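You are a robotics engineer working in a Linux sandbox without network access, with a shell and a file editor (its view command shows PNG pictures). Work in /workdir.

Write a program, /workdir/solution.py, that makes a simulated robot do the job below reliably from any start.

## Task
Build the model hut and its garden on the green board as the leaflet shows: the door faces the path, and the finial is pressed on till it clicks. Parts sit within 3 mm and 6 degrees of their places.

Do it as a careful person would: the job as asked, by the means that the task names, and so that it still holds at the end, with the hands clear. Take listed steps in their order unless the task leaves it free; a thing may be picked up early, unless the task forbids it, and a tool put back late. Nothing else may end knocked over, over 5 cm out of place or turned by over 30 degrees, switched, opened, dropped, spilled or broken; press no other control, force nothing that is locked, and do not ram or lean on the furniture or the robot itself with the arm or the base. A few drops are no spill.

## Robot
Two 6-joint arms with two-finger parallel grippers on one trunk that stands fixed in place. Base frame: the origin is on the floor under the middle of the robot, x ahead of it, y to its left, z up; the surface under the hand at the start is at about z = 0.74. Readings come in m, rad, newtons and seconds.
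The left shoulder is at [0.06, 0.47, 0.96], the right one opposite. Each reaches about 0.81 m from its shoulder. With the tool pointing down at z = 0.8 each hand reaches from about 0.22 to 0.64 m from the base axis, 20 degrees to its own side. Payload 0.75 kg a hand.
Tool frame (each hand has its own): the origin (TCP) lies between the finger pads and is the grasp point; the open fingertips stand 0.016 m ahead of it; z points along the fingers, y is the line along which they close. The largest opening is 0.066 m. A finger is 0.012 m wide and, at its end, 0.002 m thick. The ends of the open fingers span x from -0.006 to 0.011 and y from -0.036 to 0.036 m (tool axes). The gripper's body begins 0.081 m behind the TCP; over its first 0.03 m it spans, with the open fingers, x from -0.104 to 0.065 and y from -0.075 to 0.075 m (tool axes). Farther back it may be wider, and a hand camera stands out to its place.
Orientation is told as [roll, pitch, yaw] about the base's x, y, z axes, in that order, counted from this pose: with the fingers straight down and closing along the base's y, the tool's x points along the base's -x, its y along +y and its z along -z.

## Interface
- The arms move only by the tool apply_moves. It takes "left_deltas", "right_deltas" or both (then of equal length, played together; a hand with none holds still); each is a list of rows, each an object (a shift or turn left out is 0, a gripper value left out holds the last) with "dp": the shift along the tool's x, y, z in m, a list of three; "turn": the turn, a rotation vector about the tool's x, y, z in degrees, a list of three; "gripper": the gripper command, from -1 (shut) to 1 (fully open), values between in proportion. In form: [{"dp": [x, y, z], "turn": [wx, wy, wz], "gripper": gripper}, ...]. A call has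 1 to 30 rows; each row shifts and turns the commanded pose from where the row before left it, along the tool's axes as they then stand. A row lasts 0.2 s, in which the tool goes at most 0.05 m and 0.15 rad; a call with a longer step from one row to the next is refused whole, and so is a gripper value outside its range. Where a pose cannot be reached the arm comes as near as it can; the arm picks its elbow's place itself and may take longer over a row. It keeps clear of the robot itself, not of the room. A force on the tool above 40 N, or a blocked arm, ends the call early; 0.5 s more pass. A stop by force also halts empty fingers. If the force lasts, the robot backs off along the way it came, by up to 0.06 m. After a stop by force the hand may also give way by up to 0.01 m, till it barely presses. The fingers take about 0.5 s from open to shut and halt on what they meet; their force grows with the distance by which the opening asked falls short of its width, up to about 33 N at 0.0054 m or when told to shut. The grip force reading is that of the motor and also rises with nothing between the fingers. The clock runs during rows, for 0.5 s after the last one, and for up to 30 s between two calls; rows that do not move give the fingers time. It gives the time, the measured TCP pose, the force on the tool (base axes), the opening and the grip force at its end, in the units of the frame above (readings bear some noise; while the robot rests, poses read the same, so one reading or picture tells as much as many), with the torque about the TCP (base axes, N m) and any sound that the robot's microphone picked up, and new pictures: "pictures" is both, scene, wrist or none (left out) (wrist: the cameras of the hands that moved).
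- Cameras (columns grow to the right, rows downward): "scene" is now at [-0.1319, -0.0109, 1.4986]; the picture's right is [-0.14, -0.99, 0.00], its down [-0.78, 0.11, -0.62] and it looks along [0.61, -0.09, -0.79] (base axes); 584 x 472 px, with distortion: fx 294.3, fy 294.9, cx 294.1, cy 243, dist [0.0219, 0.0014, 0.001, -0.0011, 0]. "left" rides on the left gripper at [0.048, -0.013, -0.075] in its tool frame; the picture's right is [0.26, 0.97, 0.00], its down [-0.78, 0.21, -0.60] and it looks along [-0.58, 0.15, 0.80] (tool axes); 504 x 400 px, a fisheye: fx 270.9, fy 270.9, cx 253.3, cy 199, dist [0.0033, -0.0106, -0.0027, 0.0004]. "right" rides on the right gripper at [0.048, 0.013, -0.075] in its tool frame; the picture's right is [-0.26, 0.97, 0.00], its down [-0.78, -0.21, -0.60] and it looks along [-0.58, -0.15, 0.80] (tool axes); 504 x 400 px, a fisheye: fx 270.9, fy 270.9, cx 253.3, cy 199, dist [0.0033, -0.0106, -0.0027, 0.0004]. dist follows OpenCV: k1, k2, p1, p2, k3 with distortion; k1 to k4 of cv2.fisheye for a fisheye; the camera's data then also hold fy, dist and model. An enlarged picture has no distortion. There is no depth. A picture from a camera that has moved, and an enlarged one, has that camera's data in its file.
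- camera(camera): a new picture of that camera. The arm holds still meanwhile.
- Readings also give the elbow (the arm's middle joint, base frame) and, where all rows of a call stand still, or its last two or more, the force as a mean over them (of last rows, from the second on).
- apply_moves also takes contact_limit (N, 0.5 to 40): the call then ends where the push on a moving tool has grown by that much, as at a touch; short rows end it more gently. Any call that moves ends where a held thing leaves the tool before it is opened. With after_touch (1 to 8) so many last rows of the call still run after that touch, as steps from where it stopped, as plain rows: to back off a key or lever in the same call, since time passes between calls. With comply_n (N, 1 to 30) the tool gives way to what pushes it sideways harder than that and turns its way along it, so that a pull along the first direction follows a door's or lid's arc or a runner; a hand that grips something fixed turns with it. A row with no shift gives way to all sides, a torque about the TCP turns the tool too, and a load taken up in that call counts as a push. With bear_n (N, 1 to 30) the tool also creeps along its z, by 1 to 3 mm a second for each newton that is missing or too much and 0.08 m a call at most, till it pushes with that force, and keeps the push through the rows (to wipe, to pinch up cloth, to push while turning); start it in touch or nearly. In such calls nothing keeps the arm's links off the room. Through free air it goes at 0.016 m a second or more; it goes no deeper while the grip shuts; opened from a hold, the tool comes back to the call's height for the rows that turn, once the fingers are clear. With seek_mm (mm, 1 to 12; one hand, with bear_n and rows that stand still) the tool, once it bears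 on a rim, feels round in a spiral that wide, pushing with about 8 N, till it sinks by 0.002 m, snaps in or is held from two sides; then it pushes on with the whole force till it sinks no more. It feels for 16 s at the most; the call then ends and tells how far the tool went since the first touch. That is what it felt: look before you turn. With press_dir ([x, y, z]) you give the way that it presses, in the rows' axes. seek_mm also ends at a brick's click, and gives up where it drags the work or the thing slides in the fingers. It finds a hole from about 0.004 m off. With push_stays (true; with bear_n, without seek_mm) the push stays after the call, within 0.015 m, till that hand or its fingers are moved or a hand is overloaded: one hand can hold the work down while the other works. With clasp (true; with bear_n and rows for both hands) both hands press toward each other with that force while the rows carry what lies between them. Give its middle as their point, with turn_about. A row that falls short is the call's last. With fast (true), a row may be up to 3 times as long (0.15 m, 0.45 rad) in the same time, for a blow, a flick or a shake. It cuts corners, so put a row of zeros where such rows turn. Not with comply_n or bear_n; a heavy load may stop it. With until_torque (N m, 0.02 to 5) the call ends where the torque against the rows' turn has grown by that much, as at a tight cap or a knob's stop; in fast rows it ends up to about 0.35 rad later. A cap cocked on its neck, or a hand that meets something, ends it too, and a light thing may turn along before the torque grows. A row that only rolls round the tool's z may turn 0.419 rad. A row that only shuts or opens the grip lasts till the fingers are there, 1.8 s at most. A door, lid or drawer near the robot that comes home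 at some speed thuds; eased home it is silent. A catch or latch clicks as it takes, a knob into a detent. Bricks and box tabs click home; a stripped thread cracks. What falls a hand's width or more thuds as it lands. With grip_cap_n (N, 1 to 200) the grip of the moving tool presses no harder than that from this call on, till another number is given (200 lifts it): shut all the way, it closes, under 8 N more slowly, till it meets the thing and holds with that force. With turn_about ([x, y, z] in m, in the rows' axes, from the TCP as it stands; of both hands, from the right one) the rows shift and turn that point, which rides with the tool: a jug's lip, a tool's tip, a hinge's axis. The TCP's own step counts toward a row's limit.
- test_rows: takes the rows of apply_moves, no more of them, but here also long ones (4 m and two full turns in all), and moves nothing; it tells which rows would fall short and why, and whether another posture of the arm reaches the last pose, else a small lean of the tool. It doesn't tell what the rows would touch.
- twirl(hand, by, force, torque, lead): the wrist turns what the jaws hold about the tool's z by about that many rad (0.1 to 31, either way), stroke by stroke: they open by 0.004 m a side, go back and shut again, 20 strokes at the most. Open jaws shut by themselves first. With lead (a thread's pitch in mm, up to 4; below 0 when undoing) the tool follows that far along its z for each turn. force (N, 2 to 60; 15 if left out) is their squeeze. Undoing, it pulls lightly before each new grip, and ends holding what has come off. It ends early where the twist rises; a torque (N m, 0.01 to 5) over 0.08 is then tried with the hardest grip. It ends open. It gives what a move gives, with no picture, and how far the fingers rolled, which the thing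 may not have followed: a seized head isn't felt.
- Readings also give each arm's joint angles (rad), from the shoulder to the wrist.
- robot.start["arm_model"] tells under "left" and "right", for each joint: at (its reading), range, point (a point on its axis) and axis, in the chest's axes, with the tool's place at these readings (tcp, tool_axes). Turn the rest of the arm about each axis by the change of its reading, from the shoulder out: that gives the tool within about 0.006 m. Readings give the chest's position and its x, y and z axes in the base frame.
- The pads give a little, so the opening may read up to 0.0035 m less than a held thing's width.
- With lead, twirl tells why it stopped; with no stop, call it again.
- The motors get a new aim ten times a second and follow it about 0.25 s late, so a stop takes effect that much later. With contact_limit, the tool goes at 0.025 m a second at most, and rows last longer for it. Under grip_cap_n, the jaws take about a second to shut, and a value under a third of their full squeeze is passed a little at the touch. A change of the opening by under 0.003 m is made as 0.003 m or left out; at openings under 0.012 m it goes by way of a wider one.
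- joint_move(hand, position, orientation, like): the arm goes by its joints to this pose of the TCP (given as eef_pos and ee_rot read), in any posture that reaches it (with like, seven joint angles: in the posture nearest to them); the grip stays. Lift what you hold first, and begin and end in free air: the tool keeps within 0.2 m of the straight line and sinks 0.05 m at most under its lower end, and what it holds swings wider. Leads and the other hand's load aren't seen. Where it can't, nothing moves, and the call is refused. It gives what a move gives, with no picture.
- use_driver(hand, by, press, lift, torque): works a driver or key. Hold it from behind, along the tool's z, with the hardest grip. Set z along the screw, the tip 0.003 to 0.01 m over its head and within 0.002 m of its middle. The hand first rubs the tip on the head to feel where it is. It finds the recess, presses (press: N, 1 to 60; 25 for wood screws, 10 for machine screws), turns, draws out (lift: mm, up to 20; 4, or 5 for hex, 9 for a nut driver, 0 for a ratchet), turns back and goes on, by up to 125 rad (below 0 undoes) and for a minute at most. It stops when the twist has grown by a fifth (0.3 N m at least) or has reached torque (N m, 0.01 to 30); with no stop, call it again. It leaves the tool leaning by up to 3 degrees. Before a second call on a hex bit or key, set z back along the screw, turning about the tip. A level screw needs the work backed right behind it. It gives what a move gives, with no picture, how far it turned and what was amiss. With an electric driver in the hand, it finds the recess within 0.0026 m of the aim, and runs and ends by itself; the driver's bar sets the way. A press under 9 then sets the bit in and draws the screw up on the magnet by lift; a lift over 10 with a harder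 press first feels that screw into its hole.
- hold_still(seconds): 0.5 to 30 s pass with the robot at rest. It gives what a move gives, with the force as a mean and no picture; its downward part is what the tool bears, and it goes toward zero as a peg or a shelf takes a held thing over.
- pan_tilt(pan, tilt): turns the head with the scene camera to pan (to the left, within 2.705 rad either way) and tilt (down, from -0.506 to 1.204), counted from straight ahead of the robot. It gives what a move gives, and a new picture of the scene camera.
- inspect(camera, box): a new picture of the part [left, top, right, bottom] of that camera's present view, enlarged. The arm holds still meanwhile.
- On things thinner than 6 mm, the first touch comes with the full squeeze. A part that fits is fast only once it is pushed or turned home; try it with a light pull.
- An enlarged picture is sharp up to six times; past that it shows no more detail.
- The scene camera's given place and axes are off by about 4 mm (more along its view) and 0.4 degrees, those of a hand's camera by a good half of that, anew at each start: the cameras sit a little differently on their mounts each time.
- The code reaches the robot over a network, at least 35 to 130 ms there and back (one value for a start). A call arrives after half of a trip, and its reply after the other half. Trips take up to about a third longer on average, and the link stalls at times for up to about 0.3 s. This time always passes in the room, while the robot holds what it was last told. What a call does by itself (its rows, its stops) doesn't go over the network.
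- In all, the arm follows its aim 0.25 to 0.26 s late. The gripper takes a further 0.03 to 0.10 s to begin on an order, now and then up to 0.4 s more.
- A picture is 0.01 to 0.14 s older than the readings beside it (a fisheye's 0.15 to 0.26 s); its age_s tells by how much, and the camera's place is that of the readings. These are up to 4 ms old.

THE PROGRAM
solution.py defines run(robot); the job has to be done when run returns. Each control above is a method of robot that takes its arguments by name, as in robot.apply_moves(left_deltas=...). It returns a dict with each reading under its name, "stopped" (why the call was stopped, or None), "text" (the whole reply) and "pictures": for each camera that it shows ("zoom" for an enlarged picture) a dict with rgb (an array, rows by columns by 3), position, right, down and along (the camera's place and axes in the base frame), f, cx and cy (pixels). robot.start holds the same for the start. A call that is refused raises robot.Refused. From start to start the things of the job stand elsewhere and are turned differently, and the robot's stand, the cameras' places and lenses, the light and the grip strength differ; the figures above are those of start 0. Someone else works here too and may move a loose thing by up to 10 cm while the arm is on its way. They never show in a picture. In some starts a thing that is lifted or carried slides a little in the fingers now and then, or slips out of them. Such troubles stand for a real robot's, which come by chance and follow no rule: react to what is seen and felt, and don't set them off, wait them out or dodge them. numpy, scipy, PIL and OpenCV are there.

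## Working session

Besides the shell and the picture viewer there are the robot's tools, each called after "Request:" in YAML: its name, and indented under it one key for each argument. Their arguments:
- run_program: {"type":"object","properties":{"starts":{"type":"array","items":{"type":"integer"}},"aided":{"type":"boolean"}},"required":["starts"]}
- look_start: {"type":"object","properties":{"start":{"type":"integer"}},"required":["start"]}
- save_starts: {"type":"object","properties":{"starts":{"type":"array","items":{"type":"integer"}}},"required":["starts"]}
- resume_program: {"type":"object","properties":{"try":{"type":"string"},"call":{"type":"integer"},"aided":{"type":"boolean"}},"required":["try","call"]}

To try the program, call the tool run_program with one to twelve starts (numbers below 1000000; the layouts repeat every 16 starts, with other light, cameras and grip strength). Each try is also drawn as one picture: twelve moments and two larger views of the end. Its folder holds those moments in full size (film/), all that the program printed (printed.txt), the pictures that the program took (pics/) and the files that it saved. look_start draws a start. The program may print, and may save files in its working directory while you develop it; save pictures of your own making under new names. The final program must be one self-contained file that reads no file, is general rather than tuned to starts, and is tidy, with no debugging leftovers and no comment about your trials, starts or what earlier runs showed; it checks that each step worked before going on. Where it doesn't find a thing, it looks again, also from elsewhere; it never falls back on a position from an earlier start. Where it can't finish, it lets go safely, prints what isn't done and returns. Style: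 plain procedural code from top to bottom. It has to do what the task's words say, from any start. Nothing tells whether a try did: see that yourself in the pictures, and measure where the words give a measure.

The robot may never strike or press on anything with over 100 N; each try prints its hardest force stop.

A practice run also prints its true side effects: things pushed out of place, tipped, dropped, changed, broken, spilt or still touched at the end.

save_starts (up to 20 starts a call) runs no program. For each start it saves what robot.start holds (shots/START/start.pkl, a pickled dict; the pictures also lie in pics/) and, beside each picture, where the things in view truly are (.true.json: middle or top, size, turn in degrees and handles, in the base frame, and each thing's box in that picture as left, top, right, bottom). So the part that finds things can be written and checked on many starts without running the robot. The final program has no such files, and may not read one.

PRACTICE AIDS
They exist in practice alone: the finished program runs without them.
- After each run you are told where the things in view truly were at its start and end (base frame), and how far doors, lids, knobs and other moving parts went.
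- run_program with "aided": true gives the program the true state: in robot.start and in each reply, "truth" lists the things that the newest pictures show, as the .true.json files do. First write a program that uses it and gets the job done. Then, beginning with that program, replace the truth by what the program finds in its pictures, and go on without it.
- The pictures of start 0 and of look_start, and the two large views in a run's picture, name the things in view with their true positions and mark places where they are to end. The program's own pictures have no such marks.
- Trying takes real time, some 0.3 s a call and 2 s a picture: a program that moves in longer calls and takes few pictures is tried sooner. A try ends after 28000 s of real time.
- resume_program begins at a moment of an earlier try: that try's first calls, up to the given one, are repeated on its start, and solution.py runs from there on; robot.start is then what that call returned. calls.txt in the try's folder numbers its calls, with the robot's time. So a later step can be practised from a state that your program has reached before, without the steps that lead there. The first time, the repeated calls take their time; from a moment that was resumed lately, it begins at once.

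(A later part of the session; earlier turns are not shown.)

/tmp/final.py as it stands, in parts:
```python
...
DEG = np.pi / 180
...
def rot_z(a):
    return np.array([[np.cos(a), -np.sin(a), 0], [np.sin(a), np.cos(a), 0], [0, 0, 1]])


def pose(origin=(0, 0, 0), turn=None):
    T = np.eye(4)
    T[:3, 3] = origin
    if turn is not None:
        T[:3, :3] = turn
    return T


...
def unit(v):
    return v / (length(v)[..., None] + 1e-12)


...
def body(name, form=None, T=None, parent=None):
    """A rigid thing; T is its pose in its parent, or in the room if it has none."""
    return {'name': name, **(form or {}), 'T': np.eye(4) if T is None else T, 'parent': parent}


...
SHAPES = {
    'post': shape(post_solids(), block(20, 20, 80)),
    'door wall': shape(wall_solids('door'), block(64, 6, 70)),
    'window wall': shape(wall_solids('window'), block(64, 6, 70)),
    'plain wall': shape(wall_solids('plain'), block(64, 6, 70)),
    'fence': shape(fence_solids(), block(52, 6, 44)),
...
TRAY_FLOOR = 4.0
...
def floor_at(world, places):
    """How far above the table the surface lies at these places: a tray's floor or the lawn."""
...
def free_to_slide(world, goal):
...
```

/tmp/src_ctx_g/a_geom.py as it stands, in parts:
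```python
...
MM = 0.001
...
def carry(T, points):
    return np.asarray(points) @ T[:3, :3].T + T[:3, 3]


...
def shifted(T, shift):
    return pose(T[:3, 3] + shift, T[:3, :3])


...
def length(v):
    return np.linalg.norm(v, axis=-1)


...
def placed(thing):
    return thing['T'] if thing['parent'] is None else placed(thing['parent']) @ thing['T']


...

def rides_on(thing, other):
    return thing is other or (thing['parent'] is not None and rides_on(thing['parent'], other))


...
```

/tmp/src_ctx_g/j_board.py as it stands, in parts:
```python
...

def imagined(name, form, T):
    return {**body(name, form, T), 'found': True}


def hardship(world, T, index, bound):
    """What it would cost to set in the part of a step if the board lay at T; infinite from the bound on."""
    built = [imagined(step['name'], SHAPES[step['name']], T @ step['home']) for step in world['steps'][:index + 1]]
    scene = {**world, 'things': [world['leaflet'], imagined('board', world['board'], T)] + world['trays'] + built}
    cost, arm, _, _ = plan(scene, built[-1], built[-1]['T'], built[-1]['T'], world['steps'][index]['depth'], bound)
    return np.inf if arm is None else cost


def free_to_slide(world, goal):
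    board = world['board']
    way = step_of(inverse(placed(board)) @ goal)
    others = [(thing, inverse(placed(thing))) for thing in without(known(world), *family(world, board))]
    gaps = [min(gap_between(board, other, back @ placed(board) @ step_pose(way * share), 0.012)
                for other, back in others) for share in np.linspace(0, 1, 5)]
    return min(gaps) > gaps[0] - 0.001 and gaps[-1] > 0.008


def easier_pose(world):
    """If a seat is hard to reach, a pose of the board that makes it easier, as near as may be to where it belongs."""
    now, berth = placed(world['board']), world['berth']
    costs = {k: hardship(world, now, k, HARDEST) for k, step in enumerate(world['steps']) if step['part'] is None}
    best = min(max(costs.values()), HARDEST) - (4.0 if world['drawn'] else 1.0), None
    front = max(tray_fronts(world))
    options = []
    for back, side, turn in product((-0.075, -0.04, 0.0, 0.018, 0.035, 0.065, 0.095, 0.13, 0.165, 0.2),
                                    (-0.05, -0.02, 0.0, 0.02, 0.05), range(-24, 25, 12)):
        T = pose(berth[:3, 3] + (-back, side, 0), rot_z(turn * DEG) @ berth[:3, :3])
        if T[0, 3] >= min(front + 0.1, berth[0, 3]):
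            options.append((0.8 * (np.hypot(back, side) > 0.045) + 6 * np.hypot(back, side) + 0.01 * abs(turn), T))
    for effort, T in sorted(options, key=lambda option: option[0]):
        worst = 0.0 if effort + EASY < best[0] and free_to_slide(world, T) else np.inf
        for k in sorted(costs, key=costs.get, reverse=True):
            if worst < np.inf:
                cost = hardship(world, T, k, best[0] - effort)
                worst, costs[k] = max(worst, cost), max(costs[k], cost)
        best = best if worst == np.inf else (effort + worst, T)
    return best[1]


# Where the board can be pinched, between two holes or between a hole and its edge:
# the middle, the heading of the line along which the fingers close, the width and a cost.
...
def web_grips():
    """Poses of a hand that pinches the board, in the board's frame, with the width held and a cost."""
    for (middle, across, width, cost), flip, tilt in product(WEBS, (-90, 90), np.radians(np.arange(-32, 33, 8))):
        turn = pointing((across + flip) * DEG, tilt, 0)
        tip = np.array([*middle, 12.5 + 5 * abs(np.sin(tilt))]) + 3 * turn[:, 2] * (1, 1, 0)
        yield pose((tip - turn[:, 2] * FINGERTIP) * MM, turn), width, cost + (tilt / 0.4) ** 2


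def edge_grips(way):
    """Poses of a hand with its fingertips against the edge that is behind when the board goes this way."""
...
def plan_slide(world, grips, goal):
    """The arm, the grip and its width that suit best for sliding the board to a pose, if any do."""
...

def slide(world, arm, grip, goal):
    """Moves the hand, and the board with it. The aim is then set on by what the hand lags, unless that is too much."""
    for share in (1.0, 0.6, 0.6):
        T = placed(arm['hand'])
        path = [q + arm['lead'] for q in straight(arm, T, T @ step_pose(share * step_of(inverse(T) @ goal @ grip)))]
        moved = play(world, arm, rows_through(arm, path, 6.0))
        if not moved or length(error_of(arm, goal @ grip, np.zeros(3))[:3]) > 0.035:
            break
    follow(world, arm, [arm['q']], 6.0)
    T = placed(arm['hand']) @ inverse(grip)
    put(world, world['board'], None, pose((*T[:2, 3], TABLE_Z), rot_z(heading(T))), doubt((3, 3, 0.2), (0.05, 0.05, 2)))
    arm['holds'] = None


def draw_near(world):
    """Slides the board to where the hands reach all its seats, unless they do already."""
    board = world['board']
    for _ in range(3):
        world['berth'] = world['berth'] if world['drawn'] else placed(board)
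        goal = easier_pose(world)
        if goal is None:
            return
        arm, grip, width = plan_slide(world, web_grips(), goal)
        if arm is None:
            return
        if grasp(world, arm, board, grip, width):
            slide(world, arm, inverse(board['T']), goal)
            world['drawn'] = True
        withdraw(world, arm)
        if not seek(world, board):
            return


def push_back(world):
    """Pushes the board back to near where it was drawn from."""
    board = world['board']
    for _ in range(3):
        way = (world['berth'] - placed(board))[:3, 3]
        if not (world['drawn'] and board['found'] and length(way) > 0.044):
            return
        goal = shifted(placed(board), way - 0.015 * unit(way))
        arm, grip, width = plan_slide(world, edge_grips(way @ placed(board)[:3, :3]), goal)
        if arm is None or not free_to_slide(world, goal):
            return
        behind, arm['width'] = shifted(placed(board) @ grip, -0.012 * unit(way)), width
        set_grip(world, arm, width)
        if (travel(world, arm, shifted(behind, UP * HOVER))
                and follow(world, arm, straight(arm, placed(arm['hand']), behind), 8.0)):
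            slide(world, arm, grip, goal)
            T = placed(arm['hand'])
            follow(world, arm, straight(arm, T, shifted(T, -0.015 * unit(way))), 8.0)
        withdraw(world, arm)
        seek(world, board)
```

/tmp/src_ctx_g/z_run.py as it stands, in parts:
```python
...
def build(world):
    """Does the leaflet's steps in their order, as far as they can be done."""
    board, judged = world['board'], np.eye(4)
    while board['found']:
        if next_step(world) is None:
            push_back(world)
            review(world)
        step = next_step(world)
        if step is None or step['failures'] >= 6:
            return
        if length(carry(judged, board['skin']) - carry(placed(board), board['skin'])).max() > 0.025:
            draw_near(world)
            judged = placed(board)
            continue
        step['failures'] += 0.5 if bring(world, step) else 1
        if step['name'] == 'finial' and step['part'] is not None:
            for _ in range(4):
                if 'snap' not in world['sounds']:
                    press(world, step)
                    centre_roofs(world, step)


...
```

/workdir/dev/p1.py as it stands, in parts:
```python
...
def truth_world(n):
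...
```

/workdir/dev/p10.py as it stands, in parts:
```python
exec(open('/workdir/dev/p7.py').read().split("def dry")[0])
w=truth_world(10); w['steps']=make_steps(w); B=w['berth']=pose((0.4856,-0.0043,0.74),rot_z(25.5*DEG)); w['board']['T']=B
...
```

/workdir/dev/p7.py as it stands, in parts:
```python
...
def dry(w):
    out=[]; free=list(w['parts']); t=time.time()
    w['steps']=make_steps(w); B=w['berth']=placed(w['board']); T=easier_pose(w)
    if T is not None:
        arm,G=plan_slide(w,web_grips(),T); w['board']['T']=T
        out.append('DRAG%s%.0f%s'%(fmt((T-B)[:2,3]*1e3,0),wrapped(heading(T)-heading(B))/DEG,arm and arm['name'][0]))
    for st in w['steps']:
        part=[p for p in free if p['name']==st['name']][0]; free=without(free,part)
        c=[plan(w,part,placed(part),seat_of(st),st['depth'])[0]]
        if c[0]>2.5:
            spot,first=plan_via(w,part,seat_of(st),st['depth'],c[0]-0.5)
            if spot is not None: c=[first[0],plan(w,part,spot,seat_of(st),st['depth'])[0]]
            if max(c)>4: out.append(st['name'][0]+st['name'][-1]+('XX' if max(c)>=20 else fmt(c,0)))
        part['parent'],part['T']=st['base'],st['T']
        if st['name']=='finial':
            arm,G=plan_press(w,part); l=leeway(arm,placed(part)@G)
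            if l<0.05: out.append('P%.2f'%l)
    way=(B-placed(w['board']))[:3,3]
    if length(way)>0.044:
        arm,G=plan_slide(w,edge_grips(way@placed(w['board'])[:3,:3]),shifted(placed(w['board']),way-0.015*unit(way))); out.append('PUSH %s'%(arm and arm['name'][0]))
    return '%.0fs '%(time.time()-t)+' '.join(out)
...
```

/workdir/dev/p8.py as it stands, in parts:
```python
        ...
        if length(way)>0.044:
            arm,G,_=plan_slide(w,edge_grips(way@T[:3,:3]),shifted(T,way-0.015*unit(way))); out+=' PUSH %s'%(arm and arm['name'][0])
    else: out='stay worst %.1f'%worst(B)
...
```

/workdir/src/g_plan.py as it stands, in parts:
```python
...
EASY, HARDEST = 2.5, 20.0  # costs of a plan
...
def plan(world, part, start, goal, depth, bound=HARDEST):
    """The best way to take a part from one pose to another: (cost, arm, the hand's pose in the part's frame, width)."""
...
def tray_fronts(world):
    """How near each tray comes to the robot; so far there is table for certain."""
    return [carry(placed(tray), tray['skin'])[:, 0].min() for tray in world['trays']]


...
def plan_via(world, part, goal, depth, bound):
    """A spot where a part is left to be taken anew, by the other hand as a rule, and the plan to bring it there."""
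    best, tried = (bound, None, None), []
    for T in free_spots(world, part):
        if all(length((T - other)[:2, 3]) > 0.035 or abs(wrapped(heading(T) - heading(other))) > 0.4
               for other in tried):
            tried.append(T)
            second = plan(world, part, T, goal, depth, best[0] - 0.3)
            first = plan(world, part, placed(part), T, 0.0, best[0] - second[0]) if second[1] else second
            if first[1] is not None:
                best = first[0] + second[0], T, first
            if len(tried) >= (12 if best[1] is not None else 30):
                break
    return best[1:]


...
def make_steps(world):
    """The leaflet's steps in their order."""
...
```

```bash
cd /workdir; python3 - <<'E'
p='src/j_board.py'; s=open(p).read()
s=s.replace("cost = hardship(world, T, k, best[0] - effort)","cost = hardship(world, shifted(T, SPARE_REACH), k, best[0] - effort)")
s=s.replace("def imagined(name, form, T):","SPARE_REACH = np.array([6.0, 0.0, 0.0]) * MM  # a slide may end this much short of its goal\n\n\ndef imagined(name, form, T):")
s=s.replace("""        if goal is None:
            return
        arm, grip, width = plan_slide(world, web_grips(), goal)""","""        if goal is None or astray(board, goal) < 0.008:
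            return
        arm, grip, width = plan_slide(world, web_grips(), goal)""")
open(p,'w').write(s)
p='src/a_geom.py'; s=open(p).read()
s=s.replace('''def rides_on(thing, other):''','''def astray(thing, T):
    """How far any point of a thing is from where it would be at pose T."""
    return length(carry(placed(thing), thing['skin']) - carry(T, thing['skin'])).max()


def rides_on(thing, other):''')
open(p,'w').write(s)
p='src/z_run.py'; s=open(p).read()
s=s.replace("if length(carry(judged, board['skin']) - carry(placed(board), board['skin'])).max() > 0.025:","if astray(board, judged) > 0.025:")
open(p,'w').write(s)
p='dev/p7.py'; s=open(p).read()
s=s.replace("arm,G=plan_slide(","arm,G,_=plan_slide(").replace("if max(c)>4:","if max(c)>3.5:")
s=s.replace("""            if spot is not None: c=[first[0],""","""            if spot is not None and floor_at(w,spot[None,:3,3])[0]==TRAY_FLOOR*MM: out.append('(tray)')
            if spot is not None: c=[first[0],""")
open(p,'w').write(s)
E
python3 dev/p11.py 041_start2051/w1084.pkl 041_start2056/w1286.pkl | grep -A2 "via" | cut -c1-150; (OMP_NUM_THREADS=1 python3 dev/p7.py 15 0 1 2 3 4 5 6 > /tmp/a.txt 2>&1 &); OMP_NUM_THREADS=1 timeout 540 python3 dev/p7.py 7 8 9 10 11 12 13 14 > /tmp/b.txt 2>&1; cat /tmp/a.txt /tmp/b.txt
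```

```text
 via [341.4 -156.0 760.0]mm [0.00 0.00 0.00]deg 
    2.7 left tilt -42 start reach 0.1 room 0.1 | goal reach 0.5 (lee 0.078) room 1.3 palm 8.3 small roof fing 5.9 fence 
    1.6 right tilt -12 start reach 0.0 room 0.5 | goal reach 0.0 (lee 0.338) room 1.1 palm 12.8 small roof fing 7.0 large roof
--
 via [343.5 -108.0 744.0]mm [0.00 0.00 0.00]deg 
    1.3 left tilt -24 start reach 0.0 room 0.1 | goal reach 0.1 (lee 0.197) room 0.9 palm 24.0 medium roof fing 11.7 tray 
    1.6 right tilt -36 start reach 0.1 room 0.1 | goal reach 0.1 (lee 0.206) room 0.7 palm 18.8 medium roof fing 5.3 large roof
15  142s DRAG[-95 0]-24l (tray) (tray) PUSH None
0  45s 
1  88s 
2  18s 
3  55s (tray) bl[0 4]
4  16s 
5  22s 
6  24s 
7  66s DRAG[-35 -20]0l
8  109s DRAG[-18 -20]0l (tray) (tray) (tray) fe[1 8] (tray)
9  61s 
10  150s DRAG[-35 0]-24l
11  23s 
12  24s 
13  59s 
14  21s 
```

```bash
cd /workdir; cat > dev/p12.py <<'E'
exec(open('/workdir/dev/p7.py').read().split("def dry")[0])
n=int(sys.argv[1]); w=truth_world(n); w['steps']=make_steps(w); B=w['berth']=placed(w['board'])
for back in eval(sys.argv[2]):
  for turn in eval(sys.argv[3]):
    out=[]
    for side in (-0.05,-0.035,-0.02,0,0.02):
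        T=pose(B[:3,3]+(-back,side,0),rot_z(turn*DEG)@B[:3,:3])
        out.append('%-14s'%(('%.1f/%.1f'%(hardship(w,T,17,20),hardship(w,T,18,20)))+('' if free_to_slide(w,T) else 'x')))
    print(back,turn,*out,flush=True)
E
(OMP_NUM_THREADS=1 python3 dev/p12.py 15 "(0.059,0.065,0.075,0.089)" "(-24,-12)" > /tmp/a.txt 2>&1 &); OMP_NUM_THREADS=1 python3 dev/p12.py 8 "(0,0.012,0.018,0.029,0.035)" "(-12,0)"; sleep 5; cat /tmp/a.txt
```

```text
0 -12 0.7/1.7x       1.0/1.8x       1.3/2.0        2.9/2.6        inf/2.8       
0 0 2.1/2.4x       2.0/2.4x       3.2/2.7        7.6/3.4        inf/12.0      
0.012 -12 0.5/1.7x       0.7/1.8x       1.1/1.8        1.8/2.3        4.5/2.7       
0.012 0 1.7/2.0x       1.9/2.4x       2.2/2.5        3.1/2.8        inf/4.3       
0.018 -12 0.4/1.6x       0.6/1.7x       0.9/1.8        1.5/2.1        3.5/2.7       
0.018 0 1.6/1.9x       1.8/2.4x       2.0/2.5        2.8/2.7        inf/3.4       
0.029 -12 0.4/1.5x       0.4/1.7x       0.7/1.8        1.3/2.0        2.6/2.3       
0.029 0 1.3/1.7x       1.5/1.9x       1.8/2.5        2.1/2.5        4.2/2.9       
0.035 -12 0.3/1.4x       0.4/1.6x       0.5/1.7        1.1/1.9        2.0/2.2       
0.035 0 1.2/1.7x       1.5/1.8x       1.6/2.1        2.2/2.5        3.3/2.7       
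0.059 -24 3.3/2.6x       inf/2.9x       inf/3.2        inf/5.1        4.0/inf       
0.059 -12 inf/6.3        inf/16.3       inf/18.1       inf/inf        9.6/inf       
0.065 -24 2.9/2.6x       10.7/2.7x      inf/3.0        7.9/4.4        3.8/18.0      
0.065 -12 9.6/4.4x       inf/16.1       inf/16.8       inf/inf        4.9/18.6      
0.075 -24 1.9/2.5x       3.5/2.7x       inf/2.8        4.4/3.3        3.4/5.9       
0.075 -12 3.9/3.0x       inf/4.7        inf/16.2       inf/inf        3.9/14.9      
0.089 -24 1.4/2.0x       2.3/2.5x       4.3/2.7        3.8/2.9        2.6/3.8       
0.089 -12 3.1/2.7x       4.3/3.0        inf/4.5        4.3/15.4       3.0/14.3      
```

```bash
cd /workdir; python3 - <<'E'
p='src/j_board.py'; s=open(p).read()
a=s.index("SPARE_REACH = "); b=s.index("def free_to_slide(")
s=s[:a]+'''SLIDE_ERROR = np.array([6.0, 0.0, 0.0]) * MM  # a slide may end this much short of its goal, or beyond it
IN_PLACE = 0.044  # so far from its berth the board may be left


def imagine(world, T, count):
    """The world as it would be with the board at T and so many steps done."""
    board = {**world['board'], 'T': T}
    built = [{**body(step['name'], SHAPES[step['name']], step['home'], board), 'found': True}
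             for step in world['steps'][:count]]
    return {**world, 'board': board, 'things': [world['leaflet'], board] + world['trays'] + built}


def hardship(world, T, index, bound):
    """What it would cost to set in the part of a step if the board lay at T; infinite from the bound on."""
    scene = imagine(world, T, index + 1)
    part = scene['things'][-1]
    cost, arm, _, _ = plan(scene, part, placed(part), placed(part), world['steps'][index]['depth'], bound)
    return np.inf if arm is None else cost


'''+s[b:]
a=s.index("def easier_pose("); b=s.index("# Where the board can be pinched")
s=s[:a]+s[b:]
easier='''def plan_push(world):
    """The arm, the grip, its width and the goal for pushing the board back to near its berth."""
    board = world['board']
    way = (world['berth'] - placed(board))[:3, 3]
    goal = shifted(placed(board), way - 0.015 * unit(way))
    grips = edge_grips(way @ placed(board)[:3, :3]) if free_to_slide(world, goal) else []
    return (*plan_slide(world, grips, goal), goal)


def easier_pose(world):
    """If a seat is hard to reach, a pose of the board that makes it easier. It is as near the berth as may be,
    or at least where the board can be pushed back from once all is built."""
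    now, berth = placed(world['board']), world['berth']
    costs = {k: hardship(world, now, k, HARDEST) for k, step in enumerate(world['steps']) if step['part'] is None}
    best = min(max(costs.values()), HARDEST) - (4.0 if world['drawn'] else 1.0), None
    front = max(tray_fronts(world))
    options = []
    for back, side, turn in product((-0.075, -0.04, 0.0, 0.035, 0.065, 0.08, 0.1, 0.13, 0.165, 0.2),
                                    (-0.05, -0.02, 0.0, 0.02, 0.05), range(-24, 25, 12)):
        T, way = pose(berth[:3, 3] + (-back, side, 0), rot_z(turn * DEG) @ berth[:3, :3]), np.hypot(back, side)
        if T[0, 3] >= min(front + 0.1, berth[0, 3]):
            options.append((0.8 * (way > IN_PLACE) + 6 * way + 0.01 * abs(turn), way, T))
    for effort, way, T in sorted(options, key=lambda option: option[0]):
        if effort + EASY > best[0] or not free_to_slide(world, T):
            continue
        if way > IN_PLACE and plan_push(imagine(world, shifted(T, -SLIDE_ERROR), len(world['steps'])))[0] is None:
            effort += 8.0
        worst = 0.0
        for k in sorted(costs, key=costs.get, reverse=True):
            if worst < np.inf:
                cost = hardship(world, shifted(T, SLIDE_ERROR), k, best[0] - effort)
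                worst, costs[k] = max(worst, cost), max(costs[k], cost)
        best = best if worst == np.inf else (effort + worst, T)
    return best[1]


'''
s=s.replace("def slide(world, arm, grip, goal):",easier+"def slide(world, arm, grip, goal):")
a=s.index("        way = (world['berth'] - placed(board))[:3, 3]\n        if not (world['drawn']"); b=s.index("        behind, arm['width']")
s=s[:a]+'''        way = (world['berth'] - placed(board))[:3, 3]
        if not (world['drawn'] and board['found'] and length(way) > IN_PLACE):
            return
        arm, grip, width, goal = plan_push(world)
        if arm is None:
            return
'''+s[b:]
open(p,'w').write(s)
p='src/g_plan.py'; s=open(p).read()
s=s.replace("if len(tried) >= (12 if best[1] is not None else 30):","if len(tried) >= (12 if best[1] is not None and best[0] < 2 * EASY else 40):")
open(p,'w').write(s)
E
(OMP_NUM_THREADS=1 python3 dev/p7.py 15 10 > /tmp/a.txt 2>&1 &); OMP_NUM_THREADS=1 timeout 560 python3 dev/p7.py 8 7 1 > /tmp/b.txt 2>&1; sleep 15; cat /tmp/a.txt /tmp/b.txt
```

```text
15  131s DRAG[-80 0]-24l (tray) PUSH l
10  137s DRAG[-35 0]-24l
8  150s DRAG[-35 -20]0l (tray) (tray) (tray) (tray)
7  57s DRAG[-35 -20]0l
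1  95s 
```

```bash
cd /workdir; ls src dev; cat dev/mk.sh; df -h /workdir | tail -1; cat src/[a-z]_*.py > /tmp/final_try.py; python3 dev/lint.py /tmp/final_try.py; wc -l /tmp/final_try.py
```

```text
dev:
a1.py
a10.py
a11.py
a12.py
a13.py
a2.py
a3.py
a4.py
a5.py
a6.py
a7.py
a8.py
a9.py
ba.py
c1.py
dv.py
e10.py
e11.py
e12.py
e13.py
e14.py
e15.py
e16.py
e2.py
e3.py
e4.py
e5.py
e6.py
e7.py
e8.py
e9.py
e_rel.py
e_res.py
e_sv.py
hooks.py
lint.py
lt.py
m.png
m10.png
m2.png
m8.png
mk.sh
mont.py
p1.py
p10.py
p11.py
p12.py
p2.py
p3.py
p4.py
p5.py
p6.py
p7.py
p8.py
p9.py
par1.pkl
poses.pkl
prof.py
r1.py
r2.py
r3.py
res.sh
s.py
t1.py
t10.py
t11.py
t12.py
t2.py
t20.py
t3.py
t4.py
t5.py
t6.py
t7.py
t8.py
t9.py
tile.py
v.py
xlib.py

src:
a_geom.py
b_kit.py
c_arm.py
d_see.py
e_find.py
f_move.py
g_plan.py
h_handle.py
i_recover.py
j_board.py
z_run.py
#!/bin/bash
# mk.sh [experiment file]: sources + hooks + experiment
cd /workdir; cat src/[a-z]_*.py dev/hooks.py $1 > solution.py; python3 -m py_compile solution.py
/dev/vda        252G   47G   36G  57% /
unused ['run']
lines 2260 longest 120
2260 /tmp/final_try.py
```

```bash
cd /workdir; diff -r /tmp/src_ctx_g src | head -300
```

```text
diff -r /tmp/src_ctx_g/a_geom.py src/a_geom.py
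199a200,204
> def astray(thing, T):
>     """How far any point of a thing is from where it would be at pose T."""
>     return length(carry(placed(thing), thing['skin']) - carry(T, thing['skin'])).max()
> 
> 
diff -r /tmp/src_ctx_g/g_plan.py src/g_plan.py
103c103
<     """The poses in which a part can stand free, on the lawn or on the table between the trays.
---
>     """The poses in which a part can stand free: on the lawn, in a tray or on the table between the trays.
111c111,112
<     for x, y in np.mgrid[front:0.6:0.012, -0.15:0.15:0.012].reshape(2, -1).T:
---
>     for x, y in np.mgrid[front:0.6:0.012, -0.204:0.21:0.012].reshape(2, -1).T:
>         floor = floor_at(world, np.array([(x, y, TABLE_Z)]))[0]
118,119c119,120
<             elif x > front + part['reach'] and floor_at(world, T[None, :3, 3])[0] == 0:
<                 spots.append((None, T))
---
>             elif x > front + part['reach'] and floor < LAWN * MM:
>                 spots.append((None, shifted(T, UP * floor)))
138c139
<             if len(tried) >= (12 if best[1] is not None else 30):
---
>             if len(tried) >= (12 if best[1] is not None and best[0] < 2 * EASY else 40):
diff -r /tmp/src_ctx_g/j_board.py src/j_board.py
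59,60c59,68
< def imagined(name, form, T):
<     return {**body(name, form, T), 'found': True}
---
> SLIDE_ERROR = np.array([6.0, 0.0, 0.0]) * MM  # a slide may end this much short of its goal, or beyond it
> IN_PLACE = 0.044  # so far from its berth the board may be left
> 
> 
> def imagine(world, T, count):
>     """The world as it would be with the board at T and so many steps done."""
>     board = {**world['board'], 'T': T}
>     built = [{**body(step['name'], SHAPES[step['name']], step['home'], board), 'found': True}
>              for step in world['steps'][:count]]
>     return {**world, 'board': board, 'things': [world['leaflet'], board] + world['trays'] + built}
65,67c73,75
<     built = [imagined(step['name'], SHAPES[step['name']], T @ step['home']) for step in world['steps'][:index + 1]]
<     scene = {**world, 'things': [world['leaflet'], imagined('board', world['board'], T)] + world['trays'] + built}
<     cost, arm, _, _ = plan(scene, built[-1], built[-1]['T'], built[-1]['T'], world['steps'][index]['depth'], bound)
---
>     scene = imagine(world, T, index + 1)
>     part = scene['things'][-1]
>     cost, arm, _, _ = plan(scene, part, placed(part), placed(part), world['steps'][index]['depth'], bound)
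80,101d87
< def easier_pose(world):
<     """If a seat is hard to reach, a pose of the board that makes it easier, as near as may be to where it belongs."""
<     now, berth = placed(world['board']), world['berth']
<     costs = {k: hardship(world, now, k, HARDEST) for k, step in enumerate(world['steps']) if step['part'] is None}
<     best = min(max(costs.values()), HARDEST) - (4.0 if world['drawn'] else 1.0), None
<     front = max(tray_fronts(world))
<     options = []
<     for back, side, turn in product((-0.075, -0.04, 0.0, 0.018, 0.035, 0.065, 0.095, 0.13, 0.165, 0.2),
<                                     (-0.05, -0.02, 0.0, 0.02, 0.05), range(-24, 25, 12)):
<         T = pose(berth[:3, 3] + (-back, side, 0), rot_z(turn * DEG) @ berth[:3, :3])
<         if T[0, 3] >= min(front + 0.1, berth[0, 3]):
<             options.append((0.8 * (np.hypot(back, side) > 0.045) + 6 * np.hypot(back, side) + 0.01 * abs(turn), T))
<     for effort, T in sorted(options, key=lambda option: option[0]):
<         worst = 0.0 if effort + EASY < best[0] and free_to_slide(world, T) else np.inf
<         for k in sorted(costs, key=costs.get, reverse=True):
<             if worst < np.inf:
<                 cost = hardship(world, T, k, best[0] - effort)
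<                 worst, costs[k] = max(worst, cost), max(costs[k], cost)
<         best = best if worst == np.inf else (effort + worst, T)
<     return best[1]
< 
< 
139a126,161
> def plan_push(world):
>     """The arm, the grip, its width and the goal for pushing the board back to near its berth."""
>     board = world['board']
>     way = (world['berth'] - placed(board))[:3, 3]
>     goal = shifted(placed(board), way - 0.015 * unit(way))
>     grips = edge_grips(way @ placed(board)[:3, :3]) if free_to_slide(world, goal) else []
>     return (*plan_slide(world, grips, goal), goal)
> 
> 
> def easier_pose(world):
>     """If a seat is hard to reach, a pose of the board that makes it easier. It is as near the berth as may be,
>     or at least where the board can be pushed back from once all is built."""
>     now, berth = placed(world['board']), world['berth']
>     costs = {k: hardship(world, now, k, HARDEST) for k, step in enumerate(world['steps']) if step['part'] is None}
>     best = min(max(costs.values()), HARDEST) - (4.0 if world['drawn'] else 1.0), None
>     front = max(tray_fronts(world))
>     options = []
>     for back, side, turn in product((-0.075, -0.04, 0.0, 0.035, 0.065, 0.08, 0.1, 0.13, 0.165, 0.2),
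>                                     (-0.05, -0.02, 0.0, 0.02, 0.05), range(-24, 25, 12)):
>         T, way = pose(berth[:3, 3] + (-back, side, 0), rot_z(turn * DEG) @ berth[:3, :3]), np.hypot(back, side)
>         if T[0, 3] >= min(front + 0.1, berth[0, 3]):
>             options.append((0.8 * (way > IN_PLACE) + 6 * way + 0.01 * abs(turn), way, T))
>     for effort, way, T in sorted(options, key=lambda option: option[0]):
>         if effort + EASY > best[0] or not free_to_slide(world, T):
>             continue
>         if way > IN_PLACE and plan_push(imagine(world, shifted(T, -SLIDE_ERROR), len(world['steps'])))[0] is None:
>             effort += 8.0
>         worst = 0.0
>         for k in sorted(costs, key=costs.get, reverse=True):
>             if worst < np.inf:
>                 cost = hardship(world, shifted(T, SLIDE_ERROR), k, best[0] - effort)
>                 worst, costs[k] = max(worst, cost), max(costs[k], cost)
>         best = best if worst == np.inf else (effort + worst, T)
>     return best[1]
> 
> 
160c182
<         if goal is None:
---
>         if goal is None or astray(board, goal) < 0.008:
178c200
<         if not (world['drawn'] and board['found'] and length(way) > 0.044):
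---
>         if not (world['drawn'] and board['found'] and length(way) > IN_PLACE):
180,182c202,203
<         goal = shifted(placed(board), way - 0.015 * unit(way))
<         arm, grip, width = plan_slide(world, edge_grips(way @ placed(board)[:3, :3]), goal)
<         if arm is None or not free_to_slide(world, goal):
---
>         arm, grip, width, goal = plan_push(world)
>         if arm is None:
diff -r /tmp/src_ctx_g/z_run.py src/z_run.py
63c63
<         if length(carry(judged, board['skin']) - carry(placed(board), board['skin'])).max() > 0.025:
---
>         if astray(board, judged) > 0.025:
```

```bash
cd /workdir; cp -r src /tmp/src_ctx_h; ls runs | sed 's/_.*//' | sort | uniq -c | tail -5; rm -rf runs/039_*/pics runs/041_*/pics; dev/mk.sh; df -h /workdir | tail -1
```

```text
      1 037
      1 038
     12 039
      2 040
     12 041
/dev/vda        252G   42G   40G  52% /
```

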